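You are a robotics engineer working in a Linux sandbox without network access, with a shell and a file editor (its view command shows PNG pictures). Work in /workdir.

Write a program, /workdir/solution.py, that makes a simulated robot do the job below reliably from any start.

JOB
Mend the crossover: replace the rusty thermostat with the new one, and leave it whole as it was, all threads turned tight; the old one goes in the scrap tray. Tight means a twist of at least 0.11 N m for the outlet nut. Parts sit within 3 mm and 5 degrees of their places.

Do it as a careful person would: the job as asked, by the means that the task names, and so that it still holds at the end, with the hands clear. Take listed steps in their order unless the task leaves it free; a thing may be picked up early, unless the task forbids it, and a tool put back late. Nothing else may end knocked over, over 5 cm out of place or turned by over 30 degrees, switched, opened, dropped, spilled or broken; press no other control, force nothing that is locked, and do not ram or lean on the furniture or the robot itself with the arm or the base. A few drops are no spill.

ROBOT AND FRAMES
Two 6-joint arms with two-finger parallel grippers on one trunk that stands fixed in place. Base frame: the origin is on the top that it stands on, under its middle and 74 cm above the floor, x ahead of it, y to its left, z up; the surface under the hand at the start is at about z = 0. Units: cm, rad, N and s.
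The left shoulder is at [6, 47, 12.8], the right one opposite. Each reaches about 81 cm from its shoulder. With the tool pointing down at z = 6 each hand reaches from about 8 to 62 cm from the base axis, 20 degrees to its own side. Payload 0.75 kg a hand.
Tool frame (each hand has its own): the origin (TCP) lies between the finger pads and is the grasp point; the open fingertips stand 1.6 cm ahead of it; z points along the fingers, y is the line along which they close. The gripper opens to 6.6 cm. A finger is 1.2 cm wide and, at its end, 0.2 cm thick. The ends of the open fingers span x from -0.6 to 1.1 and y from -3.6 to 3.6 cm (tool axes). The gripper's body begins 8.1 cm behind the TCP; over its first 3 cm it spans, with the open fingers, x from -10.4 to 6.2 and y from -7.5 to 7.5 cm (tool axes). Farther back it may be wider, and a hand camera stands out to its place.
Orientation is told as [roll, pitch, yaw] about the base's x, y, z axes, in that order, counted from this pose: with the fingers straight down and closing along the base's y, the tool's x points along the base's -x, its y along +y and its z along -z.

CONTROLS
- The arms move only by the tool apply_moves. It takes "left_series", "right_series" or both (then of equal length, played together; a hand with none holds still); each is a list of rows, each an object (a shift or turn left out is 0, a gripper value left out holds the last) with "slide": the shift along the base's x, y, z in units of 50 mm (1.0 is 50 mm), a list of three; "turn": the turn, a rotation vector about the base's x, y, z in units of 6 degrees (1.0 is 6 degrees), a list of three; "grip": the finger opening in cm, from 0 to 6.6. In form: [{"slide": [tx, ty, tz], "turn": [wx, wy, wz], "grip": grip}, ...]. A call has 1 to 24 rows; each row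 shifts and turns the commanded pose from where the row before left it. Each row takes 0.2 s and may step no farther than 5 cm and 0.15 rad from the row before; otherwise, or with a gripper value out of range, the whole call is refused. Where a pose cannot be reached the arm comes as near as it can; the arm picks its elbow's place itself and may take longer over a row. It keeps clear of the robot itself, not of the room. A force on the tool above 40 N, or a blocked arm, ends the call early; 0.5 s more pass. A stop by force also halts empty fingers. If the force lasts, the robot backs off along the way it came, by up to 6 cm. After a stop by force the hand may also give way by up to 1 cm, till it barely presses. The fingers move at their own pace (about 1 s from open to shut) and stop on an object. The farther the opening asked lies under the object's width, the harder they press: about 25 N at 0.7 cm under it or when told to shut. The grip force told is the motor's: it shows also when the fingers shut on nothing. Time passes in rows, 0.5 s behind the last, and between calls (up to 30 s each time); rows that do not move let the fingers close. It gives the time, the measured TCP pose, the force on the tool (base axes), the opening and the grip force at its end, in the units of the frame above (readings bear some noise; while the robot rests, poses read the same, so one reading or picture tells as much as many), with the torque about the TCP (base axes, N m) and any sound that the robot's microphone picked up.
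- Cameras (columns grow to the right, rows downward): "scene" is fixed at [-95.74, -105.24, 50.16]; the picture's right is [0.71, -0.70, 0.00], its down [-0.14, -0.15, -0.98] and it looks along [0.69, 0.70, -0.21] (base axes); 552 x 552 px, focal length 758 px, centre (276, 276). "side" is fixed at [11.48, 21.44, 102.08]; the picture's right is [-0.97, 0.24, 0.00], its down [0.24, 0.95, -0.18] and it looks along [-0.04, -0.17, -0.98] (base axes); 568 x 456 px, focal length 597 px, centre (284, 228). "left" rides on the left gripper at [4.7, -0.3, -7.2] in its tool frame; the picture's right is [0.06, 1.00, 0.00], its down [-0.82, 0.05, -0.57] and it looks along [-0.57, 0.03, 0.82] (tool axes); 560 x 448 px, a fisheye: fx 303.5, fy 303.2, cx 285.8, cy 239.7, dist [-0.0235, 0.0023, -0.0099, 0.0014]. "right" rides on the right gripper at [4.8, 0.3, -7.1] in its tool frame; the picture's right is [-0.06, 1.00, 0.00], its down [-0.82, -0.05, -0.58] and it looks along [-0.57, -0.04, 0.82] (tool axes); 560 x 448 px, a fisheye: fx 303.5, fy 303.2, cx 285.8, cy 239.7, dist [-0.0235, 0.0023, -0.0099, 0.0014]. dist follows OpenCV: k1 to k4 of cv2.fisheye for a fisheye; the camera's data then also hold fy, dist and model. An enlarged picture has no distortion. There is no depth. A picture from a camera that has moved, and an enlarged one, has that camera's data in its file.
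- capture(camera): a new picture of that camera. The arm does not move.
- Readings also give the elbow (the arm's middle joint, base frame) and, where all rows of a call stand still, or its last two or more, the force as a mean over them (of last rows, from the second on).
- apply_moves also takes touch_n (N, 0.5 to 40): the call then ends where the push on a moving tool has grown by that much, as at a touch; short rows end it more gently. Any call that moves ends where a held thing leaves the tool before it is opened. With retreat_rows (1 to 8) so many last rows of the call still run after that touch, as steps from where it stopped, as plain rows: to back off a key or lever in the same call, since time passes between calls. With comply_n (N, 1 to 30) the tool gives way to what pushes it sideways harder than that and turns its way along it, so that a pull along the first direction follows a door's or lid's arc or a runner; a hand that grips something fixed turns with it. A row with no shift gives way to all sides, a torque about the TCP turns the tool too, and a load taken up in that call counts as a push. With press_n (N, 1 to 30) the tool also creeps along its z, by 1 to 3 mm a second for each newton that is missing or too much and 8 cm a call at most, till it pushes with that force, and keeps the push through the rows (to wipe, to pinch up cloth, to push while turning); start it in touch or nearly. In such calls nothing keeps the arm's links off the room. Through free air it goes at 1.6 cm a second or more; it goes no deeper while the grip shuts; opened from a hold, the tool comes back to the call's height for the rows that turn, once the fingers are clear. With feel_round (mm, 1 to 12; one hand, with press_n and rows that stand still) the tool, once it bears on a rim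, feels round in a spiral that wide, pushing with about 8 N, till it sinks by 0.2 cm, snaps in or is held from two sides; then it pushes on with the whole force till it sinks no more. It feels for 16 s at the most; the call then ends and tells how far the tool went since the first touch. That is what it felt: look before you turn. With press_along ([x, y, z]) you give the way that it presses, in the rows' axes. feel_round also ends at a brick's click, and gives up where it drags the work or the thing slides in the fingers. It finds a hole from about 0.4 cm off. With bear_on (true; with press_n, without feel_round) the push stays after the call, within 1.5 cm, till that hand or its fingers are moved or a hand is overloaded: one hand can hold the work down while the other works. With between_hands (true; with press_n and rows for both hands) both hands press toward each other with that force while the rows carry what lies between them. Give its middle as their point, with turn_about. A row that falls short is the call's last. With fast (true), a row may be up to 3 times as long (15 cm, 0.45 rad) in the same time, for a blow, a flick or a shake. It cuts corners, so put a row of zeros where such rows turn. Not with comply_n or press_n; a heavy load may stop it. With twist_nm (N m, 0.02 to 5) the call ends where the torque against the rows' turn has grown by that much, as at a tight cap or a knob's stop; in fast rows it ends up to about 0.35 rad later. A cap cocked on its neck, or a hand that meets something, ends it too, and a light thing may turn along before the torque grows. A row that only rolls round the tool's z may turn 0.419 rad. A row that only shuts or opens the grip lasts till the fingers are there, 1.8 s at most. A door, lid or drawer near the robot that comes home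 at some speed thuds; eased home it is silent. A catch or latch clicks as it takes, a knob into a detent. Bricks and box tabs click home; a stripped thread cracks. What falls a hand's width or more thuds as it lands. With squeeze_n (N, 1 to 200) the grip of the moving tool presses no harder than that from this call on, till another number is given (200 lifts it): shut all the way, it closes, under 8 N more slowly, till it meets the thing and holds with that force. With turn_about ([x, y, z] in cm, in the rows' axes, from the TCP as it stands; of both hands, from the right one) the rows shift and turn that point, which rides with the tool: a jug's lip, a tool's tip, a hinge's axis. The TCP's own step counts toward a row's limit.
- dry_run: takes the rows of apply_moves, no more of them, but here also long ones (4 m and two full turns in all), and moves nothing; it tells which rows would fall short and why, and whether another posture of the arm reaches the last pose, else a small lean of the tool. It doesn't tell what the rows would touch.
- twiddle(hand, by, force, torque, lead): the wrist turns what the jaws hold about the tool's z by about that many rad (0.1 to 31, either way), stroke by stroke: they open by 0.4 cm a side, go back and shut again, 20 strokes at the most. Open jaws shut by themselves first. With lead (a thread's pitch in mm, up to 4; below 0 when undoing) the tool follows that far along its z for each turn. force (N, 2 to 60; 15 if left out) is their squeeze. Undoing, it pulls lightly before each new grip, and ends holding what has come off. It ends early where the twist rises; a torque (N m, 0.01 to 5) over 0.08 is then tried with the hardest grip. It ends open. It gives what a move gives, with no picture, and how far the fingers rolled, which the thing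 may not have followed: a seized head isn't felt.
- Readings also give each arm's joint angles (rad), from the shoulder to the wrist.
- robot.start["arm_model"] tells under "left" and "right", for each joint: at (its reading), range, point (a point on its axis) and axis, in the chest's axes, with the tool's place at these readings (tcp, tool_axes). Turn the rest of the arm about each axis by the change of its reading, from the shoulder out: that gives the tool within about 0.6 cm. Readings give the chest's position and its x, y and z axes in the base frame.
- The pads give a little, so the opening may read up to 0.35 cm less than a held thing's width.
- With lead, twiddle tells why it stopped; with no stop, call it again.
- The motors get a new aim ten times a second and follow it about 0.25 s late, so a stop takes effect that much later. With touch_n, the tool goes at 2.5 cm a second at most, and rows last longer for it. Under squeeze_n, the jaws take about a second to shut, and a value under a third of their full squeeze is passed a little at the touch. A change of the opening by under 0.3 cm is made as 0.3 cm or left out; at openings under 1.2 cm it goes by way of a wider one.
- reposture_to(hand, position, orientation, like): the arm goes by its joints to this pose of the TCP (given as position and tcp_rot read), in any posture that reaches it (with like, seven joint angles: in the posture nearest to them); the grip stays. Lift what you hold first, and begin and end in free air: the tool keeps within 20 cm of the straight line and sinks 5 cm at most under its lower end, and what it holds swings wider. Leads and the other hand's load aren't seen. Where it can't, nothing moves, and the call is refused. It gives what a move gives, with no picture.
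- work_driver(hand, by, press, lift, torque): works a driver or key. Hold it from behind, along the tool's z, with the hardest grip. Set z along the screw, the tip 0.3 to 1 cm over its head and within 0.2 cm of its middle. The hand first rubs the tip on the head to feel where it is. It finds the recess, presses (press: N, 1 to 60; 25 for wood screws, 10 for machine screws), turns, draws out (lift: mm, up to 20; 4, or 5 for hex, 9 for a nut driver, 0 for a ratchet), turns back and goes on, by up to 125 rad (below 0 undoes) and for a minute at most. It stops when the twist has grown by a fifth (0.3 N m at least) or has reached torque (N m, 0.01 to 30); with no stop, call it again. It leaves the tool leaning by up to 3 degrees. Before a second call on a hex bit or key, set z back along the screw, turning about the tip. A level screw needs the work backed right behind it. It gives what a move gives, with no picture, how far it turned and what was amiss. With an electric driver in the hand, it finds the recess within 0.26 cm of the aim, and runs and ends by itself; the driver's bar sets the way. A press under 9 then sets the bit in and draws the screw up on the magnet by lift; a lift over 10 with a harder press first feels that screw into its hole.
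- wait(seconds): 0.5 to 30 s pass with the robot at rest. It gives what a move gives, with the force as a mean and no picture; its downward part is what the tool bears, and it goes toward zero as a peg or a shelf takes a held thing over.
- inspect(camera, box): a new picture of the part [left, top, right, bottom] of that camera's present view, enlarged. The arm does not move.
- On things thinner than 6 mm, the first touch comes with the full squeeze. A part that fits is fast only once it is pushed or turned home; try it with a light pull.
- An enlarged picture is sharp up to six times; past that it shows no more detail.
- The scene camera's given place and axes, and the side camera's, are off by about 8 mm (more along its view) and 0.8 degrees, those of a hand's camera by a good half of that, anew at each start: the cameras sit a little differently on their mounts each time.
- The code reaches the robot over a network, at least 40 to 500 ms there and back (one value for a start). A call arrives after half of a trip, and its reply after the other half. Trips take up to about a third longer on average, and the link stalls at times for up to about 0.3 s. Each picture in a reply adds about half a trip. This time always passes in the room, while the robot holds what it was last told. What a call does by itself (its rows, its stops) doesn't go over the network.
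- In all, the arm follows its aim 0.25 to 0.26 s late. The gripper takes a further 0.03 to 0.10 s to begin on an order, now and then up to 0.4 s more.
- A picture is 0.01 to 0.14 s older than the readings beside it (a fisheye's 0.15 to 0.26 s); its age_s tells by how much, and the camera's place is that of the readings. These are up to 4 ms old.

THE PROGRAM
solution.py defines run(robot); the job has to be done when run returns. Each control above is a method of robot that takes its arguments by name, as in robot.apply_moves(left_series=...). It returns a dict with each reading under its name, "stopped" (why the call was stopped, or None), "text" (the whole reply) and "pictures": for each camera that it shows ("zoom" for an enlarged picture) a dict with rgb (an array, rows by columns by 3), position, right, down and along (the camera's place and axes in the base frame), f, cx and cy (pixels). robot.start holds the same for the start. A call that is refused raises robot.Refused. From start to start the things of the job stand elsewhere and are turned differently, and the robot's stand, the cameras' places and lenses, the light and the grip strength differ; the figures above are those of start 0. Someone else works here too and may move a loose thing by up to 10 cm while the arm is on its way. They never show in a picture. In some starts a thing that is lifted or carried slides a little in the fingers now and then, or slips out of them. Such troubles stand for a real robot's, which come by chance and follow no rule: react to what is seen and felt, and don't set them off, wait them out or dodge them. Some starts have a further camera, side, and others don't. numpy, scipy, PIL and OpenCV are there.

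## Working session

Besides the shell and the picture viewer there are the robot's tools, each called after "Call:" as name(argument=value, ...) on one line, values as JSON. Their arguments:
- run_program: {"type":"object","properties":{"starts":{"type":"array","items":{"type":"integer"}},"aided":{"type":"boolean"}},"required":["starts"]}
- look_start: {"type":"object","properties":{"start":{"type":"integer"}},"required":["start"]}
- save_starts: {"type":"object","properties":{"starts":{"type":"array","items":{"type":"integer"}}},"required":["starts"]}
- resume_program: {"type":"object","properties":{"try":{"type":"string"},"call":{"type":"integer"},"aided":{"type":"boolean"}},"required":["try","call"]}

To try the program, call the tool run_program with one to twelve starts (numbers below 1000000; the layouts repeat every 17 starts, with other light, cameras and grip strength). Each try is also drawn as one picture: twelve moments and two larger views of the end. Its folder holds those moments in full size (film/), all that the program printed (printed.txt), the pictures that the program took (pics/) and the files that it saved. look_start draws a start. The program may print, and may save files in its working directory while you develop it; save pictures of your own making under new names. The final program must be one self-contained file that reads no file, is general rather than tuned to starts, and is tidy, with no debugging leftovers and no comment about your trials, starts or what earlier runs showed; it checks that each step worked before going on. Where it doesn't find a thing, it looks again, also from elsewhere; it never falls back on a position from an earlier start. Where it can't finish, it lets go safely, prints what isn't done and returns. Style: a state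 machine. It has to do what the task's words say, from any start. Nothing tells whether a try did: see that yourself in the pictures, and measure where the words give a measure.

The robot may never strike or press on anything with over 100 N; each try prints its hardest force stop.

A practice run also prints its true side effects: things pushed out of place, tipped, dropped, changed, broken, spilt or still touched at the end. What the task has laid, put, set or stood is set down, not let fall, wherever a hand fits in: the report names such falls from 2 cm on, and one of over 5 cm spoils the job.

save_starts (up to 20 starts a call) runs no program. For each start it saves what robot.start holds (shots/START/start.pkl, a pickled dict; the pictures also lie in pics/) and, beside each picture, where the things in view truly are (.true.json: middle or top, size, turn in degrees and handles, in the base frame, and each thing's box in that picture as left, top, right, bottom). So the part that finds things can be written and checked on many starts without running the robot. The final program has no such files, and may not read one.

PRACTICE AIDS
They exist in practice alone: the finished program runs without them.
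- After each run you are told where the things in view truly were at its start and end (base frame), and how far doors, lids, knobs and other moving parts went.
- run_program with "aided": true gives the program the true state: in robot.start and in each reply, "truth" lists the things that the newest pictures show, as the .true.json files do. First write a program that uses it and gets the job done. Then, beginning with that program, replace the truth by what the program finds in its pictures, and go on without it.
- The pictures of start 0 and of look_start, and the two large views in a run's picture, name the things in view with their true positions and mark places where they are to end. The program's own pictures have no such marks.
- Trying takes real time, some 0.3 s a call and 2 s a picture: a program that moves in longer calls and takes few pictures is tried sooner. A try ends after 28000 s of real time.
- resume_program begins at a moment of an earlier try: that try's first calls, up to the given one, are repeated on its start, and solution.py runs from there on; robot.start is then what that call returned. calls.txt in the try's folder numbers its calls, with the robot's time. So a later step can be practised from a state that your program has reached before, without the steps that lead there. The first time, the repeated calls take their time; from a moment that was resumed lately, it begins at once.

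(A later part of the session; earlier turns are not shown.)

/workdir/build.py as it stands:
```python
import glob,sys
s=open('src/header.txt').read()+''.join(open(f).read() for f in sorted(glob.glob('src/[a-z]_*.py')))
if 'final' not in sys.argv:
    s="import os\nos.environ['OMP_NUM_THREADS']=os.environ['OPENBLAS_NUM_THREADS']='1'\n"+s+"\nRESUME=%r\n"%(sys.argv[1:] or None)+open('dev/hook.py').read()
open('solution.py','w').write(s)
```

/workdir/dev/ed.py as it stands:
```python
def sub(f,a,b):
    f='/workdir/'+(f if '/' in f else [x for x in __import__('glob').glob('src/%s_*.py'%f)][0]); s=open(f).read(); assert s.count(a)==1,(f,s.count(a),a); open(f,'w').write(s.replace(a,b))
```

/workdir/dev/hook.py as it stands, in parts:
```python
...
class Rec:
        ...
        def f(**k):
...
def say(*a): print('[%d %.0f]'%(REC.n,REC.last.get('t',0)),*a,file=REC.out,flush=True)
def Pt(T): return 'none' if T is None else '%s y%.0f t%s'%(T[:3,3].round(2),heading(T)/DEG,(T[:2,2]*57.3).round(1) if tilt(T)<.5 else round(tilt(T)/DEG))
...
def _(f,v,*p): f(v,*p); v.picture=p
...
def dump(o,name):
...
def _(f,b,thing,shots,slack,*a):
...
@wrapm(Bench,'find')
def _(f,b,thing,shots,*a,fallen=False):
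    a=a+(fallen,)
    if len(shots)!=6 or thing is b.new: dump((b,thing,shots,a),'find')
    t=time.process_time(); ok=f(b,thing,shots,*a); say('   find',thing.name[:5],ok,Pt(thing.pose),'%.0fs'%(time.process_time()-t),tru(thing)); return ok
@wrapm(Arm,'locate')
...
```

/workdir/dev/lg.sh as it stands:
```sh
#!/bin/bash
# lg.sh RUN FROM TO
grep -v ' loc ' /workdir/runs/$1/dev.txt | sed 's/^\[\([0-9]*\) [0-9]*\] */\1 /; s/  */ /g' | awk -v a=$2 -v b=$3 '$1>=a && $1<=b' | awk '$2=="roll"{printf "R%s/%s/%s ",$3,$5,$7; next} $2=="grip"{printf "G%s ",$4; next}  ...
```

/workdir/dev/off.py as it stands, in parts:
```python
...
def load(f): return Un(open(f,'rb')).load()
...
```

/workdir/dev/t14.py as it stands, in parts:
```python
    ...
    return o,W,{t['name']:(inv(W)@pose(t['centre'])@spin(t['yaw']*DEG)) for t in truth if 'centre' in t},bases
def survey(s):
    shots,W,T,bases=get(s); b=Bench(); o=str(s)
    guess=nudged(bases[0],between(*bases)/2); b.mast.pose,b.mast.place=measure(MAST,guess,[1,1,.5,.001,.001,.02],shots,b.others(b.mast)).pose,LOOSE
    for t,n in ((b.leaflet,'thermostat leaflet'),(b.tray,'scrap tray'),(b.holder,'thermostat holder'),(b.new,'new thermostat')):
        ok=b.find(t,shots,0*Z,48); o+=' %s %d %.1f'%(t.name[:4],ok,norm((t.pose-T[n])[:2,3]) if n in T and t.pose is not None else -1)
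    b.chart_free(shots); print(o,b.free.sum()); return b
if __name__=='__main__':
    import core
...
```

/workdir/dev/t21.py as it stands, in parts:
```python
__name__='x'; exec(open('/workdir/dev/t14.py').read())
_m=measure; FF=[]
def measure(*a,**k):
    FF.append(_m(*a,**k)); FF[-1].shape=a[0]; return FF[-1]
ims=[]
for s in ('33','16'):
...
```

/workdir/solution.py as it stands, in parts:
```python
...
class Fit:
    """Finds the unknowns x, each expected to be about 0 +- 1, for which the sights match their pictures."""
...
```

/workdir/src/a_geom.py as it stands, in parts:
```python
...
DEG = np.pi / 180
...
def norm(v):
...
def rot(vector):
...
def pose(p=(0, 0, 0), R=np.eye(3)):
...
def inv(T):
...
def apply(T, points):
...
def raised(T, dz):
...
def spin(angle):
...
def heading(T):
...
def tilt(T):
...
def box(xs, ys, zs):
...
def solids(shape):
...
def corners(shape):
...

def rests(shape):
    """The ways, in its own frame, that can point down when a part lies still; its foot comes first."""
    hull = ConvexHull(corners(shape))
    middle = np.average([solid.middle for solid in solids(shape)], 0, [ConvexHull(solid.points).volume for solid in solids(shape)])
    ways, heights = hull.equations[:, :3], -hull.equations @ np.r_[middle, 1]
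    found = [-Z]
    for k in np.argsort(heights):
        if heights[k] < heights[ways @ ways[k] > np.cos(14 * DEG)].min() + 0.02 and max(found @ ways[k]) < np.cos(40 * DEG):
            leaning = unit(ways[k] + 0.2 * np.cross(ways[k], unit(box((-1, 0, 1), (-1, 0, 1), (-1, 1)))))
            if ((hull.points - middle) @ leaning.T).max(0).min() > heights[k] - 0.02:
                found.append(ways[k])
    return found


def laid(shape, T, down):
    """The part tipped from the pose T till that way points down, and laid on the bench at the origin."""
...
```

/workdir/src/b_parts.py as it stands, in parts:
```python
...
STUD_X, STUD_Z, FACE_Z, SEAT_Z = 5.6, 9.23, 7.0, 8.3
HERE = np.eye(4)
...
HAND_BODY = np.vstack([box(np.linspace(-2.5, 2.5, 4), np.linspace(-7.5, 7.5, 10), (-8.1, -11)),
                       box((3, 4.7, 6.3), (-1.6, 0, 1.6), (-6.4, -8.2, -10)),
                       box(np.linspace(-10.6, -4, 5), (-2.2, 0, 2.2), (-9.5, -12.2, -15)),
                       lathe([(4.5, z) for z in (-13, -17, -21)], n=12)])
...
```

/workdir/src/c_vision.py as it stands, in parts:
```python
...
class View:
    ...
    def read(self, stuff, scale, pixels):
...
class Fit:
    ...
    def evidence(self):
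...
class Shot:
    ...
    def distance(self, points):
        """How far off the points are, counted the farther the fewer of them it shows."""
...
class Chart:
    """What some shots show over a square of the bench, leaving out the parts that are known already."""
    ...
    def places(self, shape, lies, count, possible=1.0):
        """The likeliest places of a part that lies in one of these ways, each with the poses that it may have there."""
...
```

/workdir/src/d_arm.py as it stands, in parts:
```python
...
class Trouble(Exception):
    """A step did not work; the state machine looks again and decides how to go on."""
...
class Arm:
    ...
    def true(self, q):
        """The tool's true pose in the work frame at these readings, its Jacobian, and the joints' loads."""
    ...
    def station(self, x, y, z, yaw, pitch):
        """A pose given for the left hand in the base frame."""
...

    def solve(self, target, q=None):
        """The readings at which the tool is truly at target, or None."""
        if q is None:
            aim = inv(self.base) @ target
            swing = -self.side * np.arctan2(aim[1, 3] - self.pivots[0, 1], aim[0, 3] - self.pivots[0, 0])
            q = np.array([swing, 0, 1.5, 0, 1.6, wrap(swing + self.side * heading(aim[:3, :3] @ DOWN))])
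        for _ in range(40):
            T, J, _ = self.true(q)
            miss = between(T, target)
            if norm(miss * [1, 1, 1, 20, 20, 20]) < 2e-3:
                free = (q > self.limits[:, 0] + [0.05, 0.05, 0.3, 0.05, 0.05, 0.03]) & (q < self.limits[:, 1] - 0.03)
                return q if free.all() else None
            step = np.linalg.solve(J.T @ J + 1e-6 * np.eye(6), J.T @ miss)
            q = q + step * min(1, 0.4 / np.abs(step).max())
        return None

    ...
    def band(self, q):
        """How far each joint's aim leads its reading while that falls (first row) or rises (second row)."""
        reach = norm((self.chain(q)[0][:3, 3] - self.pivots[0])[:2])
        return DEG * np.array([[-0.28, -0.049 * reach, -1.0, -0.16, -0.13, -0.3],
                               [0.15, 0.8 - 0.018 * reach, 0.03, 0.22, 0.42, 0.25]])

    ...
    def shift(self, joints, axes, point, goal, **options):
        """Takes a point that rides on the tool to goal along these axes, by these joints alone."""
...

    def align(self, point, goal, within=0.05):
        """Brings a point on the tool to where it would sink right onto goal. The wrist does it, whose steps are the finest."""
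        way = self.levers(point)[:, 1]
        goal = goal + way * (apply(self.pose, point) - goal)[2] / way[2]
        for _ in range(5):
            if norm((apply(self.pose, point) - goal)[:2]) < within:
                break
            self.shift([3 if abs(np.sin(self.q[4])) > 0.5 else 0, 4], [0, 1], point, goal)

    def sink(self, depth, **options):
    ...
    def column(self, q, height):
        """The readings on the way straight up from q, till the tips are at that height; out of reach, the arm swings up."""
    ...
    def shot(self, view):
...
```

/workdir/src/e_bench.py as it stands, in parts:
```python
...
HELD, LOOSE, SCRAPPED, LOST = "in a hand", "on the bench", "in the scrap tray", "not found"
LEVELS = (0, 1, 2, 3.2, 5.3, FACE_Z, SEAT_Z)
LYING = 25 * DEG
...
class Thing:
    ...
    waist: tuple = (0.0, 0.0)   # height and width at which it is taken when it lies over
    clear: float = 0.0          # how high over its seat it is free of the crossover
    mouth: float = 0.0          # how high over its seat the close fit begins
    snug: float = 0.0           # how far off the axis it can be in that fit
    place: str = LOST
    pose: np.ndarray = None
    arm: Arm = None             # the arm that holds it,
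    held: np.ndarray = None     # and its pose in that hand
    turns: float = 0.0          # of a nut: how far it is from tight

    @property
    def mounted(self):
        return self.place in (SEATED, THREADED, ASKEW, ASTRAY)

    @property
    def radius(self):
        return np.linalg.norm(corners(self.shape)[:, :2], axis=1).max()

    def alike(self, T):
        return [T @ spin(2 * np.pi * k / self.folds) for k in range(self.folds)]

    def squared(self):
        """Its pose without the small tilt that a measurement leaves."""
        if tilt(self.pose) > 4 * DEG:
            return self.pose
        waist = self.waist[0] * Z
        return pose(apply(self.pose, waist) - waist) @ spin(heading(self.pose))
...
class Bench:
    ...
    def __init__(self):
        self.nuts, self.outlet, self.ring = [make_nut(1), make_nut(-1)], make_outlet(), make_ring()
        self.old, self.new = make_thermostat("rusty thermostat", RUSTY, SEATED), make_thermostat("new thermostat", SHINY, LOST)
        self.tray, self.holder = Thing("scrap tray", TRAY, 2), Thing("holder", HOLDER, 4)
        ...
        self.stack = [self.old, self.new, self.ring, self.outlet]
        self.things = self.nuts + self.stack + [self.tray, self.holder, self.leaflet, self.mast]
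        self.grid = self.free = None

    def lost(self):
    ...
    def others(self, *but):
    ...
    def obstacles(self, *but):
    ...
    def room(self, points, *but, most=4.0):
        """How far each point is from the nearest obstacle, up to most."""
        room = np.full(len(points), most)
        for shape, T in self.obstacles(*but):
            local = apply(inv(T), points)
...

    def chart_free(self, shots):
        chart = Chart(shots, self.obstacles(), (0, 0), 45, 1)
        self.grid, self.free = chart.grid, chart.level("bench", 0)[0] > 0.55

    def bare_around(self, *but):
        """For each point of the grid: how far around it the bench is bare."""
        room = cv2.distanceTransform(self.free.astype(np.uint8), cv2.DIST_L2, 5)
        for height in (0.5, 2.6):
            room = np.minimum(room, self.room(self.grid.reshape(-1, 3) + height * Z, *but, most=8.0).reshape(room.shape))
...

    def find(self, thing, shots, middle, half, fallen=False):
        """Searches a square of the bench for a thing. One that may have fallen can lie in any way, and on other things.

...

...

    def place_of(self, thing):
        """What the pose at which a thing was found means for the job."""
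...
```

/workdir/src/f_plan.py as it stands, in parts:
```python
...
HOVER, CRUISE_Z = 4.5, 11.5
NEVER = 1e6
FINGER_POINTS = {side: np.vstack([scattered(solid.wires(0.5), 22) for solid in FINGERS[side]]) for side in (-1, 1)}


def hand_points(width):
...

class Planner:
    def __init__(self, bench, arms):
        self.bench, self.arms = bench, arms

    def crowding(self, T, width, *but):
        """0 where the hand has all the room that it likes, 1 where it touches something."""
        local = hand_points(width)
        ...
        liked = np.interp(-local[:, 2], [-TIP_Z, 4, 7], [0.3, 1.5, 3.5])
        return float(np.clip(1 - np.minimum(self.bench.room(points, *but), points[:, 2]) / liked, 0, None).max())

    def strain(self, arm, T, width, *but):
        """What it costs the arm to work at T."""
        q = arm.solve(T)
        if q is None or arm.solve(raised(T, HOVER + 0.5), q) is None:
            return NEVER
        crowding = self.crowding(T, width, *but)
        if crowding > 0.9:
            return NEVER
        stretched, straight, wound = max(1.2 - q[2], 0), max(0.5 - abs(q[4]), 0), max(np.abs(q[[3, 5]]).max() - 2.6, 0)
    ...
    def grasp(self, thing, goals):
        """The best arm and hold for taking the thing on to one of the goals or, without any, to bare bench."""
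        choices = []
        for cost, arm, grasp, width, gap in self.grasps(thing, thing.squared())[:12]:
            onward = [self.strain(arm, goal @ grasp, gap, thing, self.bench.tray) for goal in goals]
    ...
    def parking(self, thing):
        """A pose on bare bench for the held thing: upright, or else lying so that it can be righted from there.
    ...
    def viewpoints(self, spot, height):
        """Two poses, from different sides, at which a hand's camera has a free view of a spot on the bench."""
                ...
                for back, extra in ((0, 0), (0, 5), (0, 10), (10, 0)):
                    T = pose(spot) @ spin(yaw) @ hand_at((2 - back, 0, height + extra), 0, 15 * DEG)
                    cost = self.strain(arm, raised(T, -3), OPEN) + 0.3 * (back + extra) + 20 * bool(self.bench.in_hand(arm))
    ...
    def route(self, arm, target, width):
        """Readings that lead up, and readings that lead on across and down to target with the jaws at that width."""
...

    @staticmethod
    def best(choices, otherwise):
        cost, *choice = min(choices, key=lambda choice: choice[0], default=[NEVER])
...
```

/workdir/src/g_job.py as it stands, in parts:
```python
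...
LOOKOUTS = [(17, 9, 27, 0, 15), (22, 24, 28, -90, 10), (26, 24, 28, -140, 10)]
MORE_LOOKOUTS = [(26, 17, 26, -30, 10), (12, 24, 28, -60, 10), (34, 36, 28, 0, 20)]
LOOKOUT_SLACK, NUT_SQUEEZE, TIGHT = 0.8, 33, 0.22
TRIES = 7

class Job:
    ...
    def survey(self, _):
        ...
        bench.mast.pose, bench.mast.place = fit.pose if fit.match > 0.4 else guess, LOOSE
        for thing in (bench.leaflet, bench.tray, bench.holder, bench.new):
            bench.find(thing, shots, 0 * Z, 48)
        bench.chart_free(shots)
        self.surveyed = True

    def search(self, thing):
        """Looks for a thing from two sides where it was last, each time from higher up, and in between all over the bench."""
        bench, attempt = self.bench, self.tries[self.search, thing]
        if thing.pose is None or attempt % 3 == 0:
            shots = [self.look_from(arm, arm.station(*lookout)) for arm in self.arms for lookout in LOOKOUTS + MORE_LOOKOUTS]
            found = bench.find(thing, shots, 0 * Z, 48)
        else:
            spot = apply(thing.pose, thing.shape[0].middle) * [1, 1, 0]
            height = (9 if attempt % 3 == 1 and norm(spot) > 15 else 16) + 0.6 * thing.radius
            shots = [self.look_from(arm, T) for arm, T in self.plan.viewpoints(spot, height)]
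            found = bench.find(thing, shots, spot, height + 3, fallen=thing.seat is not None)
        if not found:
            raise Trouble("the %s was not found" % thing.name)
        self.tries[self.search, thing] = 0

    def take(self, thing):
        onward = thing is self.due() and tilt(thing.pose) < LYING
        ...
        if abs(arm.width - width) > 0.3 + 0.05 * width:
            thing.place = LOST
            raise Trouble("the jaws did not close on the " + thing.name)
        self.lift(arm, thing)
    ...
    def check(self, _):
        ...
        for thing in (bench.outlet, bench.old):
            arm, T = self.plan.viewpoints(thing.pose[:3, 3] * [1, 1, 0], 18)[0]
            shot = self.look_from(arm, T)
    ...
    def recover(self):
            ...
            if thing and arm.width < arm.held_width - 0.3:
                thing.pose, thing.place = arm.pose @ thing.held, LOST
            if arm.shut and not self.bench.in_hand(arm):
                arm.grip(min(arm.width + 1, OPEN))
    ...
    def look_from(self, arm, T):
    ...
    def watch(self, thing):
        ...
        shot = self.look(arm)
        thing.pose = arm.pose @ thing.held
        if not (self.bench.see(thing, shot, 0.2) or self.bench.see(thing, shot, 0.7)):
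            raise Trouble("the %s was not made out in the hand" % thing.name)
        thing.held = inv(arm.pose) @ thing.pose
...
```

View /workdir/v/b.png

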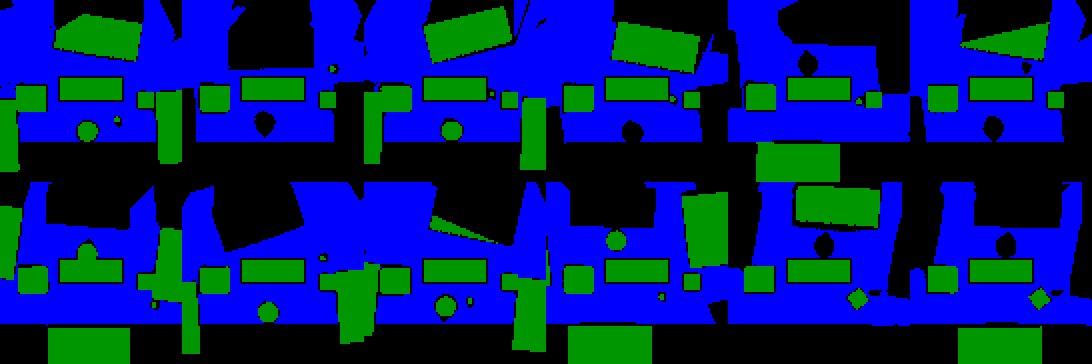

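```bash
cd /workdir; cat > /tmp/e1.py <<'EOF'
exec(open('dev/ed.py').read())
sub('e','''    turns: float = 0.0          # of a nut: how far it is from tight
''','''    turns: float = 0.0          # of a nut: how far it is from tight
    leads: tuple = ()           # of one that is lost: spots to look at, each with whether to look from afar
''')
sub('e','''    def alike(self, T):
''','''    @property
    def middle(self):
        return apply(self.pose, self.shape[0].middle)

    def lose(self):
        self.place, self.leads = LOST, ((self.middle, False), (self.middle, True))

    def alike(self, T):
''')
sub('e','''        self.grid = self.free = None
''','''        self.grid = self.free = self.top = self.bounds = None
''')
sub('e','''        """How far each point is from the nearest obstacle, up to most."""
        room = np.full(len(points), most)
''','''        """How far each point is from the nearest obstacle or bound, up to most."""
        room = np.minimum(within(self.bounds, points), most)
''')
sub('e','''    def chart_free(self, shots):
        chart = Chart(shots, self.obstacles(), (0, 0), 45, 1)
        self.grid, self.free = chart.grid, chart.level("bench", 0)[0] > 0.55
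''','''    def chart_free(self, shots):
        """Charts the bare bench. Beyond its outline and the robot's own space there may be a wall."""
        chart = Chart(shots, self.obstacles(), (0, 0), 45, 1)
        self.grid, self.free = chart.grid, chart.level("bench", 0)[0] > 0.55
        surely = self.grid[cv2.erode(self.free.astype(np.uint8), np.ones((5, 5)), borderValue=0) > 0]
        own = apply(self.mast.pose, box((-15, 50), (-47, 47), [0]))
        self.top, self.bounds = ConvexHull(surely[:, :2]), ConvexHull(np.r_[surely, own][:, :2])
''')
sub('a','''def rests(shape):''','''def within(outline, points):
    """How far the points lie inside a convex outline, as seen from above."""
    return -(points[..., :2] @ outline.equations[:, :2].T + outline.equations[:, 2]).max(-1)


def rests(shape):''')
s=open('src/e_bench.py').read()
a=s.index('    def find(self'); b=s.index('    def place_of')
s=s[:a]+'''    def find(self, thing, shots, middle=0 * Z, half=45, fallen=False, leads=3):
        """Searches a square of the bench for a thing; one that may have fallen can lie on other things, too.

        Returns whether it was found. If not, so many of the best guesses are noted as leads.
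        """
        step, fits = float(np.clip(thing.radius / 6, 0.3, 1.5)), []
        count = 12 if thing.radius < 10 else 36
        for guesses in self.guesses(thing, shots, middle, half, step, count, fallen):
            near = sorted(shots, key=lambda shot: shot.distance(apply(guesses[0], corners(thing.shape))))[:3]

            def tried(guess, seeds):
                tipping = 0.15 if fallen or tilt(guess) > LYING else 0.02
                return measure(thing.shape, guess, [step, step, 0.5, tipping, tipping, 2 / count], near, self.others(thing), seeds)

            fit = max((tried(guess, 1) for guess in guesses), key=lambda fit: fit.evidence() * (1 - 0.06 * tilt(fit.pose)))
            turns = np.arange(6 * fallen) / 6 * 2 * np.pi / thing.folds
            fits.append(max([fit] + [tried(fit.pose @ spin(turn), 2) for turn in turns], key=Fit.evidence))
            if fits[-1].found() and fits[-1].match > 0.8:
                break
        found = [fit for fit in fits if fit.found() and (thing.seat is not None or fit.match > 0.75)]
        if not found:
            thing.leads += tuple((apply(fit.pose, thing.shape[0].middle), False) for fit in fits[:leads])
            return False
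        thing.pose = max(found, key=Fit.evidence).pose
        if thing is self.ring and tilt(thing.pose) > np.pi / 2:
            thing.pose = thing.pose @ pose(Z, rot(X * np.pi))
        thing.place = self.place_of(thing)
        return True

    def guesses(self, thing, shots, middle, half, step, count, fallen):
        """Groups of poses that the colours in the shots suggest. Bright metal on the crossover's face has to be tried out."""
        misleading = {thing.shape[0].stuff, "paper"} | (set() if fallen else {"metal", "black", "brass", "rust", None})
        known = [([solid for solid in solids(shape) if solid.stuff in misleading], T) for shape, T in self.obstacles(thing)]
        chart = Chart(shots, known, middle, half, step)
        lies, possible = [], []
        for level in LEVELS if fallen else [0]:
            under = chart.grid.reshape(-1, 3) + (level - 0.3) * Z
            borne = (within(self.top, under) > 0) & (level == 0 or self.room(under, thing) < thing.radius / 2)
            for down in ([-Z] if thing.seat is None else rests(thing.shape)) * bool(borne.any()):
                for k in range(count // thing.folds if abs(down[2]) > 0.99 else count):
                    lies.append(raised(spin(2 * np.pi * k / count) @ laid(thing.shape, HERE, down), level))
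                    possible.append(borne.reshape(chart.grid.shape[:2]))
        if fallen and norm(middle[:2] - thing.seat[:2, 3]) < 6:
            yield [raised(thing.seat, height) for height in np.arange(0, thing.clear, 0.7)]
        yield from chart.places(thing.shape, lies, 4, np.array(possible))
        if fallen and thing is self.new and thing.pose is not None and norm(middle[:2]) < 10:
            face = box(np.arange(-5, 5.1, 1.25), np.arange(-3, 3.1, 1.2), [FACE_Z])
            yield [pose(point) @ spin(heading(thing.pose)) for point in face]

'''+s[b:]
open('src/e_bench.py','w').write(s)
sub('g','''        for thing in (bench.leaflet, bench.tray, bench.holder, bench.new):
            bench.find(thing, shots, 0 * Z, 48)
        bench.chart_free(shots)
''','''        bench.chart_free(shots)
        for thing in (bench.leaflet, bench.tray, bench.holder, bench.new):
            bench.find(thing, shots)
        bench.chart_free(shots)
''')
s=open('src/g_job.py').read()
a=s.index('    def search(self'); b=s.index('    def take(self')
s=s[:a]+'''    def search(self, thing):
        """Follows up a lead to a lost thing, from two sides. When no lead is left, it looks all over the bench."""
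        if thing.leads:
            (spot, afar), thing.leads = thing.leads[0], thing.leads[1:]
            height = (16 if afar or norm(spot[:2]) < 15 else 9) + 0.6 * thing.radius
            shots = [self.look_from(arm, T) for arm, T in self.plan.viewpoints(spot, height)]
            found = self.bench.find(thing, shots, spot, height + 3, fallen=thing.seat is not None, leads=int(afar))
        else:
            shots = [self.look_from(arm, arm.station(*lookout)) for arm in self.arms for lookout in LOOKOUTS + MORE_LOOKOUTS]
            found = self.bench.find(thing, shots)
        if not found:
            raise Trouble("the %s was not found" % thing.name)
        self.tries[self.search, thing] = 0

'''+s[b:]
open('src/g_job.py','w').write(s)
sub('g','''            thing.place = LOST
            raise Trouble("the jaws did not''','''            thing.lose()
            raise Trouble("the jaws did not''')
sub('g','''                thing.pose, thing.place = arm.pose @ thing.held, LOST
''','''                thing.pose = arm.pose @ thing.held
                thing.lose()
''')
sub('g','''            thing.place = LOST
            raise Trouble("the %s is not where''','''            thing.lose()
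            raise Trouble("the %s is not where''')
sub('g','''viewpoints(thing.pose[:3, 3] * [1, 1, 0], 18)''','''viewpoints(thing.middle, 18)''')
sub('g','TRIES = 7','TRIES = 10')
sub('f','T = pose(spot) @ spin(yaw)','T = pose(spot * [1, 1, 0]) @ spin(yaw)')
sub('f','''        return float(np.clip(1 - np.minimum(self.bench.room(points, *but), points[:, 2]) / liked, 0, None).max())
''','''        ground = min([0] + [apply(thing.pose, corners(thing.shape))[:, 2].min() for thing in but if thing.place == LOOSE])
        return float(np.clip(1 - np.minimum(self.bench.room(points, *but), points[:, 2] - ground) / liked, 0, None).max())
''')
s=open('src/f_plan.py').read()
a=s.index('        choices = []\n        for height in CRUISE_Z'); b=s.index('    @staticmethod\n    def best')
s=s[:a]+'''        columns = [(arm.column(arm.q, height), arm.column(end, height), height) for height in CRUISE_Z + hanging + np.array([0, 3, 7, 16])]
        choices = []
        for k, detour in enumerate(np.r_[[0 * X, -0.2 * X], self.random.normal(0, [0.3, 0.3, 1.2], (60, 3))]):
            for up, down, height in columns:
                via = (up[-1] + down[-1]) / 2 + detour @ DETOURS
                across = np.vstack([steps(up[-1], via)[:-1], steps(via, down[-1])])
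                room = self.bench.room(np.vstack([apply(arm.true(q)[0], local) for q in across]), thing, most=3.0)
                room = room.reshape(len(across), -1).min(1)
                if room.min() > 0.3 and arm.allows(via):
                    cost = ((3 - room) ** 2).sum() + 0.15 * height + 8 * norm(detour * [1, 1, 0.2])
                    choices.append((cost, up[1:], list(across[1:-1]) + down[::-1]))
            if k and choices and min(choice[0] for choice in choices) < 12 + k:
                break
        return self.best(choices, "there is no free way for the %s arm" % arm.name)

'''+s[b:]
open('src/f_plan.py','w').write(s)
sub('f','''

class Planner:
    def __init__(self, bench, arms):
        self.bench, self.arms = bench, arms
''','''

def steps(first, last):
    return np.linspace(first, last, int(np.ceil(np.abs((last - first) / [0.05, 0.05, 0.07, 0.2, 0.2, 0.2]).max())) + 1)


class Planner:
    def __init__(self, bench, arms):
        self.bench, self.arms, self.random = bench, arms, np.random.default_rng(0)
''')
sub('f','''NEVER = 1e6
''','''NEVER = 1e6
DETOURS = np.array([[1, 0, 0, 0, 0, 0], [0, 0.6, -1, 0, 0.4, 0], [0, 0, 0, 0, 0, 1]])    # the arm swings, stretches, rolls
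''')
sub('d','''                free = (q > self.limits[:, 0] + [0.05, 0.05, 0.3, 0.05, 0.05, 0.03]) & (q < self.limits[:, 1] - 0.03)
                return q if free.all() else None
''','''                return q if self.allows(q) else None
''')
sub('d','''    def solve(self, target, q=None):
''','''    def allows(self, q):
        return bool(((q > self.limits[:, 0] + [0.05, 0.05, 0.3, 0.05, 0.05, 0.03]) & (q < self.limits[:, 1] - 0.03)).all())

    def solve(self, target, q=None):
''')
sub('dev/hook.py','''def _(f,b,thing,shots,*a,fallen=False):
    a=a+(fallen,)
    if len(shots)!=6 or thing is b.new: dump((b,thing,shots,a),'find')
    t=time.process_time(); ok=f(b,thing,shots,*a); say('   find',thing.name[:5],ok,Pt(thing.pose),''','''def _(f,b,thing,shots,*a,**k):
    a=a+tuple(k.values())
    if len(shots)!=6 or thing is b.new: dump((b,thing,shots,a),'find')
    t=time.process_time(); ok=f(b,thing,shots,*a); say('   find',thing.name[:5],ok,Pt(thing.pose) if ok else [l[0].round() for l in thing.leads],''')
sub('dev/t14.py','''    for t,n in (''','''    b.chart_free(shots)
    for t,n in (''')
sub('dev/t14.py',"""ok=b.find(t,shots,0*Z,48); o+=' %s %d %.1f'%(t.name[:4],ok,norm((t.pose-T[n])[:2,3]) if n in T and t.pose is not None else -1)""",
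"""FF.clear(); t0=time.time(); ok=b.find(t,shots); f=[f for f in FF if f.pose is t.pose]; o+=' | %s %.0fs '%(t.name[:4],time.time()-t0)+('%.1f m%.2f t%.0f'%(norm((t.pose-T[n])[:2,3]) if n in T else -1,f[0].match,tilt(t.pose)/DEG) if ok else str([round(norm((l[0]-T[n][:3,3])[:2])) if n in T else l[0][:2].round() for l in t.leads]))""")
sub('dev/t14.py','def survey(s):','''_m=measure; FF=[]
def measure(*a,**k):
    FF.append(_m(*a,**k)); return FF[-1]
def survey(s):''')
sub('dev/t14.py','+.5*Z','+2*Z')
EOF
python3 /tmp/e1.py && cd dev && (python3 t14.py 0 1 2 5 6 7 9 12 13 14 16 33; )
```

```text
0 | leaf 2s 0.1 m0.98 t1 | scra 4s 0.6 m0.76 t2 | hold 1s 0.4 m0.84 t2 | new  13s 0.2 m0.71 t1 3638
1 | leaf 1s 0.2 m0.94 t0 | scra 4s 0.1 m0.75 t1 | hold 1s 0.5 m0.85 t2 | new  13s 0.4 m0.77 t1 3506
2 | leaf 1s 0.6 m0.94 t2 | scra 1s 0.4 m0.85 t3 | hold 1s 0.4 m0.88 t2 | new  4s 0.2 m0.82 t0 3758
5 | leaf 2s 0.5 m0.95 t1 | scra 4s 0.4 m0.78 t3 | hold 1s 0.3 m0.82 t1 | new  13s 0.1 m0.75 t0 3232
6 | leaf 2s -1.0 m0.88 t0 | scra 4s [0, 3, 0] | hold 1s 0.3 m0.87 t2 | new  5s 0.2 m0.83 t1 3592
7 | leaf 2s 0.3 m0.92 t2 | scra 3s 0.1 m0.76 t0 | hold 1s 0.5 m0.86 t2 | new  12s 2.0 m0.75 t58 3715
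9 | leaf 2s -1.0 m0.99 t0 | scra 1s 0.1 m0.85 t1 | hold 0s 0.3 m0.93 t1 | new  13s 0.4 m0.77 t0 3292
12 | leaf 1s 0.1 m0.92 t1 | scra 1s 0.1 m0.82 t2 | hold 1s [0, 0, 0] | new  12s 0.2 m0.78 t0 3689
13 | leaf 1s 0.2 m0.90 t1 | scra 4s 0.6 m0.75 t1 | hold 2s 0.4 m0.79 t2 | new  14s 0.1 m0.69 t0 3711
14 | leaf 2s -1.0 m0.98 t0 | scra 4s [0, 2, 4] | hold 1s 0.4 m0.82 t3 | new  14s 0.3 m0.73 t1 3528
16 | leaf 2s -1.0 m1.00 t2 | scra 1s 0.6 m0.94 t2 | hold 1s 0.5 m0.83 t3 | new  11s [0, 53, 53] 3520
33 | leaf 2s -1.0 m0.99 t1 | scra 1s 0.4 m0.83 t3 | hold 1s 0.4 m0.82 t2 | new  12s [0, 1, 53] 3501
```

```bash
cd /workdir; cat > /tmp/e2.py <<'EOF'
exec(open('dev/ed.py').read())
sub('e',' and (thing.seat is not None or fit.match > 0.75)]',']')
sub('e','fits[-1].match > 0.8:','fits[-1].match > 0.72:')
EOF
python3 /tmp/e2.py; ls runs | tail -12; grep -n '# \|TROUBLE' runs/028_start118/dev.txt | tail -22 | cut -c1-200; ls runs/028_start118/s | grep job | tail -9; cat dev/t17.py
```

```text
026_start2
027_start106
027_start107
027_start109
027_start111
028_start102
028_start103
028_start106
028_start109
028_start111
028_start116
028_start118
23:[38 103] # unscrew outlet nut 1 cpu 35
62:[112 250] # park outlet nut 1 cpu 37
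68:[122 268] # unscrew outlet nut 1 cpu 38
110:[201 416] # park outlet nut 1 cpu 40
116:[211 434] # take water outlet 1 cpu 41
127:[225 467] # park water outlet 1 cpu 44
133:[235 485] # take seal ring 1 cpu 45
142:[248 511] # park seal ring 1 cpu 49
143:[248 511] !TROUBLE Trouble('there is no free way for the left arm') ['park', 'travel', 'route', 'best']
144:[248 511] # park seal ring 2 cpu 49
145:[248 511] !TROUBLE Trouble('there is no free way for the left arm') ['park', 'travel', 'route', 'best']
146:[248 511] # park seal ring 3 cpu 50
147:[248 511] !TROUBLE Trouble('there is no free way for the left arm') ['park', 'travel', 'route', 'best']
148:[248 511] # park seal ring 4 cpu 50
149:[248 511] !TROUBLE Trouble('there is no free way for the left arm') ['park', 'travel', 'route', 'best']
150:[248 511] # park seal ring 5 cpu 51
151:[248 511] !TROUBLE Trouble('there is no free way for the left arm') ['park', 'travel', 'route', 'best']
152:[248 511] # park seal ring 6 cpu 51
153:[248 511] !TROUBLE Trouble('there is no free way for the left arm') ['park', 'travel', 'route', 'best']
154:[248 511] # park seal ring 7 cpu 52
155:[248 511] !TROUBLE Trouble('there is no free way for the left arm') ['park', 'travel', 'route', 'best']
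156:[250 519] # END cpu 53
0033_job.pkl
0038_job.pkl
0112_job.pkl
0122_job.pkl
0201_job.pkl
0211_job.pkl
0225_job.pkl
0235_job.pkl
0248_job.pkl
exec(open('/workdir/dev/off.py').read())
for r,n,w in (('106',None,'outlet'),('109',313,'new'),('109',334,'new'),('107',160,'nuts[1]')):
    f=sorted(glob.glob('/workdir/runs/027_start%s/s/%s_job.pkl'%(r,'%04d'%n if n else '*')))[-1]
    job,W=load(f); t=eval('job.bench.'+w); t0=time.time(); g=job.plan.parking(t); print(r,Pt(g),time.time()-t0)
    if w=='new': print([(round(c[0],1),c[1].name,round(180-tilt(g@c[2])/DEG)) for c in job.plan.grasps(t,g)[:5]])
```

```bash
cd /workdir; grep -n 'STOP' runs/028_start106/dev.txt | cut -c1-300
```

```text
355:[572 1090] !STOP apply_moves stopped in row 6 (left hand): the force on the tool passed its limit at 40 N (the readings are from after the stop); the commanded pose is now the measured one
```

```bash
cd /workdir; dev/lg.sh 028_start106 548 600 170; cat > dev/t22.py <<'EOF'
exec(open('/workdir/dev/off.py').read())
job,W=load('/workdir/runs/028_start118/s/0248_job.pkl'); b=job.bench; job.plan.random=np.random.default_rng(0)
b.bounds=ConvexHull(box((-60,60),(-60,60),[0])[:,:2])
t=b.ring; arm=t.arm; g=job.plan.parking(t); print(Pt(g),Pt(b.mast.pose),arm.q)
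T=raised(g,HOVER)@inv(t.held); print(arm.solve(T))
loc=hand_points(arm.width)
for q0 in (arm.q,arm.solve(T)):
    print([round(b.room(apply(arm.true(q)[0],loc),t).min(),1) for q in arm.column(q0,28)])
t0=time.time(); up,on=job.plan.route(arm,T,arm.width); print(time.time()-t0,[round(b.room(apply(arm.true(q)[0],loc),t).min(),1) for q in up+on])
EOF
python3 dev/t22.py 2>&1 | sed 's/np.float64//g'
```

```text
548 see outle threaded [ 5.62 -0.01 8.26] y-37 t[-1. 0.4] m0.89 l1.08 | T (5.6 -0.1 8.3) y-68 t0
548 # take outlet nut 1 cpu 50
552 see outle loose [-15.56 12.94 0. ] y-90 t[0.3 0.3] m0.89 l0.93 | T (-15.4 13.0 -0.0) y-120 t0
555 see outle loose [-15.57 12.94 -0.02] y-90 t[0.3 0.4] m0.94 l1.02 | T (-15.4 13.0 -0.0) y-120 t0
a4 G1.22 563 see outle held [-15.58 12.85 2.35] y-90 t[0.6 3.7] m0.97 l1.19 H[0.01 0. 0.51] | T (-15.5 12.9 2.4) y-120 t0
563 # fit outlet nut 1 cpu 52
568 see outle held [-5.56 -0.1 10.67] y90 t[-0.1 2.7] m0.80 l0.92 H[0.05 0.01 0.56] | T (-5.6 -0.0 10.6) y59 t4
571 see outle held [-5.48 0.02 9.95] y90 t[0.1 1.1] m0.85 l0.96 H[0.05 0.01 0.57] | T (-5.5 0.1 9.9) y59 t2
a0 572 !STOP apply_moves stopped in row 6 (left hand): the force on the tool passed its limit at 40 N (the readings are from after the stop); the commanded pose is now th
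572 !TEXT stops so far: 1, the hardest at 40 N
572 !TROUBLE Trouble('stopped in row 6 (left hand): the force on the tool passed its limit at 40 N (the readings are from after the stop); the commanded pose is now the m
573 !TEXT stops so far: 1, the hardest at 40 N
574 !TEXT stops so far: 1, the hardest at 40 N
574 # fit outlet nut 2 cpu 53
575 !TEXT stops so far: 1, the hardest at 40 N
576 see outle held [-5.54 0. 10.48] y85 t[-0.4 -2. ] m0.83 l0.92 H[ 0.12 -0.01 0.72] | T (-5.6 0.1 10.4) y60 t2
577 !TEXT stops so far: 1, the hardest at 40 N
578 see outle held [-5.49 0.06 9.96] y95 t[-0.3 1.3] m0.90 l1.03 H[ 0.13 -0.01 0.74] | T (-5.6 0.2 9.9) y65 t2
579 !TEXT stops so far: 1, the hardest at 40 N
a0 580 !TEXT stops so far: 1, the hardest at 40 N
580 sink 1.31 [-0.11 0. -0.85]
581 see outle held [-5.6 -0.02 8.97] y92 t[ 0.6 -0.4] m0.89 l1.03 H[ 0.19 -0.01 0.87] | T (-5.6 0.1 9.1) y61 t0
582 !TEXT stops so far: 1, the hardest at 40 N
R-240/1.22/0.62 583 !TEXT stops so far: 1, the hardest at 40 N
583 sink -0.65 [ 0. 0. -0.]
584 !TEXT stops so far: 1, the hardest at 40 N
585 !TEXT stops so far: 1, the hardest at 40 N
585 # screw outlet nut 1 cpu 54
586 !TEXT stops so far: 1, the hardest at 40 N
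587 !TEXT stops so far: 1, the hardest at 40 N
588 !TEXT stops so far: 1, the hardest at 40 N
589 see outle threaded [-5.64 -0.03 8.96] y-149 t[ 0.5 -0.3] m0.89 l1.25 | T (-5.6 0.1 9.0) y-180 t0
590 !TEXT stops so far: 1, the hardest at 40 N
591 !TEXT stops so far: 1, the hardest at 40 N
592 see outle threaded [-5.63 -0.03 8.96] y-150 t[-0. -0.4] m0.89 l1.12 | T (-5.6 0.1 9.0) y-180 t0
593 !TEXT stops so far: 1, the hardest at 40 N
594 !TEXT stops so far: 1, the hardest at 40 N
a1 595 !TEXT stops so far: 1, the hardest at 40 N
G1.22 596 !TEXT stops so far: 1, the hardest at 40 N
R-60/1.22/0.91 597 !TEXT stops so far: 1, the hardest at 40 N
598 !TEXT stops so far: 1, the hardest at 40 N
599 !TEXT stops so far: 1, the hardest at 40 N
a0 600 !TEXT stops so far: 1, the hardest at 40 N
G1.22 
[15. 14.  0.] y-30 t[0. 0.] [ 2.64 12.86  0.44] y-100 t[-0.  -0.1] [1.45  0.461 1.271 0.014 1.443 0.07 ]
[ 1.872  0.146  1.959 -0.003  1.086 -0.026]
[(1.6), (3.8), (4.0), (4.0), (4.0), (4.0), (4.0), (4.0), (4.0)]
[(2.5), (1.9), (1.3), (0.8), (0.3), (-0.2), (-0.6), (-0.7), (-0.6), (-0.6), (-0.6), (-0.3)]
Traceback (most recent call last):
  File "/workdir/dev/t22.py", line 9, in <module>
    t0=time.time(); up,on=job.plan.route(arm,T,arm.width); print(time.time()-t0,[round(b.room(apply(arm.true(q)[0],loc),t).min(),1) for q in up+on])
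                          ~~~~~~~~~~~~~~^^^^^^^^^^^^^^^^^
  File "/workdir/src/f_plan.py", line 156, in route
    return self.best(choices, "there is no free way for the %s arm" % arm.name)
           ~~~~~~~~~^^^^^^^^^^^^^^^^^^^^^^^^^^^^^^^^^^^^^^^^^^^^^^^^^^^^^^^^^^^
  File "/workdir/src/f_plan.py", line 162, in best
    raise Trouble(otherwise)
Trouble: there is no free way for the left arm
```

```bash
cd /workdir; cat > /tmp/e3.py <<'EOF'
exec(open('dev/ed.py').read())
sub('f','''        """What it costs the arm to work at T."""
''','''        """What it costs the arm to come down to T and work there."""
''')
sub('f','''        crowding = self.crowding(T, width, *but)
        if crowding > 0.9:
''','''        overhead = np.vstack([apply(raised(T, height), HAND_BODY) for height in np.arange(5, CRUISE_Z + 12 - T[2, 3], 5)] + [100 * Z])
        crowding = max(self.crowding(T, width, *but), 1.2 - self.bench.room(overhead, *but).min() / 3)
        if crowding > 0.9:
''')
sub('f','''np.arange(5, CRUISE_Z + 12 - T[2, 3], 5)] + [100 * Z])''','''np.linspace(HOVER, max(22 - T[2, 3], HOVER), 4)])''')
EOF
python3 /tmp/e3.py; python3 dev/t22.py 2>&1 | sed 's/np.float64//g'; python3 build.py; python3 - <<'EOF'
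import json,glob,numpy as np
R=[json.loads(l) for f in glob.glob('/workdir/runs/028*/shift.txt') for l in open(f)]
for j in (0,1,3,4):
    for s in (-1,1):
        d=np.array([(r['t'][r['j'].index(j)],r['got'][j]) for r in R if j in r['j'] and s*r['t'][r['j'].index(j)]>0.07 and not(j==1 and r['shut'])])
        if len(d): print(j,s,len(d),np.percentile(d[:,1]-d[:,0],[5,25,50,75,95]).round(2))
EOF
grep -h ' align ' runs/028*/dev.txt | awk '{print $4}' | sort | uniq -c
```

```text
[15. 14.  0.] y-120 t[ 0. -0.] [ 2.64 12.86  0.44] y-100 t[-0.  -0.1] [1.45  0.461 1.271 0.014 1.443 0.07 ]
[ 1.815  0.053  2.087 -0.016  1.017 -1.646]
[(1.6), (3.8), (4.0), (4.0), (4.0), (4.0), (4.0), (4.0), (4.0)]
[(4.0), (4.0), (4.0), (4.0), (4.0), (4.0), (4.0), (4.0), (4.0), (4.0), (4.0), (4.0)]
0.1619880199432373 [(3.8), (4.0), (4.0), (4.0), (4.0), (4.0), (4.0), (4.0), (4.0), (4.0), (4.0), (4.0), (4.0), (4.0), (4.0), (4.0), (4.0), (3.1), (3.0), (4.0), (4.0), (4.0), (4.0), (4.0), (4.0), (4.0), (4.0), (4.0), (4.0), (4.0), (4.0), (4.0), (4.0), (4.0)]
1 -1 38 [-0.09  0.16  0.22  0.28  0.42]
1 1 3 [0.16 0.16 0.17 0.25 0.32]
3 -1 65 [-0.17 -0.05 -0.    0.12  0.18]
3 1 141 [-0.24 -0.1   0.03  0.11  0.21]
4 -1 205 [-0.13  0.03  0.14  0.24  0.32]
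4 1 53 [-0.13  0.1   0.23  0.31  0.42]
    201 0
     75 1
     30 2
     15 3
      9 4
     13 5
```

```bash
cd /workdir; python3 - <<'EOF'
import json,glob,numpy as np
for f in sorted(glob.glob('/workdir/runs/028*/shift.txt'))[:4]:
    R=[json.loads(l) for l in open(f)]
    print(f[-22:-10])
    o=[]
    for r in R:
        if 4 in r['j'] and abs(r['t'][1])>.07: o.append('%d%s q%.1f %+.2f>%+.2f'%(r['n'],r['arm'][0],r['q'][5],r['t'][1],r['got'][4]))
    print(' | '.join(o[:42]))
EOF
```

```text
028_start103
34l q-2.8 -0.19>-0.06 | 41l q-2.8 -0.16>-0.12 | 47l q-2.8 -0.29>-0.12 | 85l q-2.8 -0.28>+0.00 | 119r q1.4 +0.07>+0.29 | 126r q1.4 -0.11>+0.00 | 127r q1.4 +0.24>+0.63 | 128r q1.4 -0.39>-0.40 | 135r q1.4 -0.08>+0.00 | 136r q1.4 -0.08>+0.00 | 137r q1.4 +0.09>+0.40 | 138r q1.4 -0.31>-0.40 | 145r q1.4 +0.26>+0.52 | 146r q1.4 -0.26>+0.00 | 147r q1.4 -0.26>-0.23 | 172r q1.4 +0.35>+0.63 | 173r q1.4 -0.28>-0.23 | 182r q1.4 -0.11>-0.17 | 209r q1.4 -0.26>-0.12 | 293r q-0.1 -0.51>-0.57 | 320l q-0.2 -0.20>-0.40 | 329l q-0.2 -0.17>+0.00 | 330l q-0.2 -0.17>+0.00 | 336l q-0.2 +0.08>+0.29 | 337l q-0.2 -0.33>-0.40 | 355l q-0.1 +0.42>+0.29 | 356l q-0.1 -0.47>-0.52 | 365l q-0.2 -0.55>-0.34 | 366l q-0.2 -0.14>+0.00 | 367l q-0.2 -0.14>+0.00 | 368l q-0.2 -0.14>+0.00 | 369l q-0.2 -0.14>+0.00 | 375l q-0.2 -0.30>-0.57 | 376l q-0.2 +0.38>+0.57 | 390l q-0.1 +0.36>+0.69 | 391l q-0.1 -0.33>-0.12 | 392l q-0.1 -0.34>-0.12 | 393l q-0.1 -0.69>-0.57 | 402l q-0.2 -0.71>-0.40 | 407l q-0.1 -0.22>+0.17 | 408l q-0.1 -0.41>-0.06 | 409l q-0.1 -0.35>+0.06
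028_start106
50l q-2.5 +0.27>+0.12 | 121r q1.1 -0.26>+0.00 | 122r q1.1 -0.26>+0.00 | 123r q1.1 -0.26>+0.00 | 124r q1.1 -0.26>+0.00 | 125r q1.1 -0.26>+0.00 | 159r q1.1 -0.08>+0.00 | 160r q1.1 -0.08>+0.00 | 161r q1.1 -0.08>+0.00 | 162r q1.1 -0.08>-0.06 | 169r q1.1 -0.15>-0.23 | 170r q1.1 +0.08>+0.34 | 171r q1.1 -0.26>+0.00 | 172r q1.1 -0.26>-0.23 | 272l q0.1 -0.20>-0.17 | 274l q0.1 -0.43>-0.29 | 303r q1.6 +0.32>+0.63 | 304r q1.6 -0.53>-0.34 | 314r q-0.4 -0.30>-0.12 | 332r q2.0 +0.48>+0.57 | 342r q-0.4 -0.42>-0.40 | 344r q-0.4 -0.19>-0.17 | 369l q1.7 -0.44>-0.57 | 396r q-1.0 -0.42>-0.46 | 397r q-1.0 -0.33>-0.12 | 398r q-1.0 -0.22>+0.00 | 399r q-1.0 -0.22>+0.00 | 400r q-1.0 -0.22>+0.00 | 430r q-1.0 +0.22>+0.40 | 438r q-1.0 -0.27>-0.17 | 444r q-1.0 +0.40>+0.69 | 445r q-1.0 -0.29>-0.17 | 446r q-1.0 -0.28>+0.00 | 447r q-1.0 -0.28>+0.00 | 448r q-1.0 -0.28>+0.00 | 484r q-1.0 -0.26>+0.00 | 502r q-1.0 +0.19>+0.40 | 509r q-1.0 +0.22>+0.40 | 557l q-1.9 +0.31>+0.86 | 558l q-1.9 -0.55>-0.17 | 559l q-1.8 -0.38>+0.00 | 560l q-1.8 -0.38>-0.29
028_start109
51l q-0.9 -0.20>+0.00 | 68l q-0.9 -0.16>-0.29 | 87l q-0.9 -0.11>-0.29 | 88l q-0.9 +0.18>+0.46 | 133l q-0.9 -0.24>-0.23 | 141l q-0.9 +0.43>+0.80 | 142l q-0.9 -0.60>-0.52 | 156l q-0.9 -0.38>-0.06 | 157l q-0.9 +0.20>+0.40 | 197r q1.3 -0.16>+0.00 | 238r q1.3 +0.09>+0.17 | 268r q1.4 +0.38>+0.63 | 269r q1.4 -0.24>-0.12 | 342r q-2.2 +0.36>+0.46 | 363r q-2.0 +0.12>+0.57 | 364r q-2.0 -0.45>-0.40 | 388r q2.1 -0.23>-0.12 | 398r q-0.2 -0.45>-0.40 | 416l q0.8 -0.46>-0.40 | 426l q-0.4 -0.47>-0.40 | 428l q-0.4 +0.25>+0.40 | 429l q-0.4 -0.27>+0.00 | 430l q-0.4 -0.15>+0.00 | 439l q-0.4 -0.18>+0.40 | 465r q1.4 -0.75>-0.63
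028_start111
44r q2.3 -0.49>-0.12 | 50r q2.3 -0.30>-0.12 | 62r q2.3 +0.33>+0.63 | 63r q2.4 -0.30>-0.12 | 64r q2.4 -0.19>-0.12 | 71r q2.4 -0.15>-0.12 | 94r q2.3 -0.40>-0.40 | 100r q2.4 -0.21>-0.23 | 140l q-1.5 -0.57>-0.40 | 175l q-1.5 -0.19>-0.23 | 261r q-0.2 -0.39>-0.52 | 262r q-0.2 +0.42>+0.80 | 263r q-0.2 -0.31>-0.40 | 298l q0.1 -0.63>-0.52 | 324l q-0.0 -0.47>-0.34 | 325l q-0.0 -0.10>+0.23 | 326l q-0.0 -0.32>+0.00 | 327l q-0.0 -0.32>+0.00 | 328l q-0.0 -0.32>+0.00 | 353l q-1.8 -0.49>-0.29 | 354l q-1.8 -0.21>+0.00 | 355l q-1.8 -0.21>+0.00 | 356l q-1.8 -0.21>-0.12 | 383l q2.7 -0.64>-0.40 | 384l q2.7 -0.23>-0.12 | 400l q2.7 +0.23>+0.63 | 401l q2.7 -0.40>-0.12 | 402l q2.7 -0.28>+0.00 | 403l q2.7 -0.28>-0.12 | 410l q2.7 -0.29>-0.34 | 416l q2.7 -0.45>-0.29 | 423l q2.7 +0.22>+0.46 | 499r q-0.8 -0.20>+0.00 | 500r q-0.8 -0.20>-0.23 | 528r q-0.8 -0.24>-0.17 | 649l q1.5 -0.29>+0.00 | 650l q1.5 -0.29>-0.12 | 651l q1.5 -0.18>-0.17
```

```bash
cd /workdir; cat > /tmp/e4.py <<'EOF'
exec(open('dev/ed.py').read())
sub('d','-0.16, -0.13, -0.3]','-0.16, -0.29, -0.3]')
sub('d','0.22, 0.42, 0.25]','0.2, 0.2, 0.25]')
sub('d','''        for _ in range(5):
            if norm((apply(self.pose, point) - goal)[:2]) < within:
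                break
            self.shift([3 if abs(np.sin(self.q[4])) > 0.5 else 0, 4], [0, 1], point, goal)
''','''        miss, urge = 0 * Z, 0
        for _ in range(5):
            before, miss = miss, (goal - apply(self.pose, point)) * [1, 1, 0]
            if norm(miss) < tolerance:
                break
            urge = urge + 0.6 if norm(miss - before) < 0.4 * norm(miss) else 0
            self.shift([3 if abs(np.sin(self.q[4])) > 0.5 else 0, 4], [0, 1], point, goal + urge * miss)
''')
sub('d','goal, within=0.05','goal, tolerance=0.05')
EOF
python3 /tmp/e4.py; python3 build.py; rm -rf runs/02[0-6]*/pics runs/02[0-5]*/s; df -h . | tail -1
```

```text
/dev/vda        252G  3.7G   78G   5% /
```

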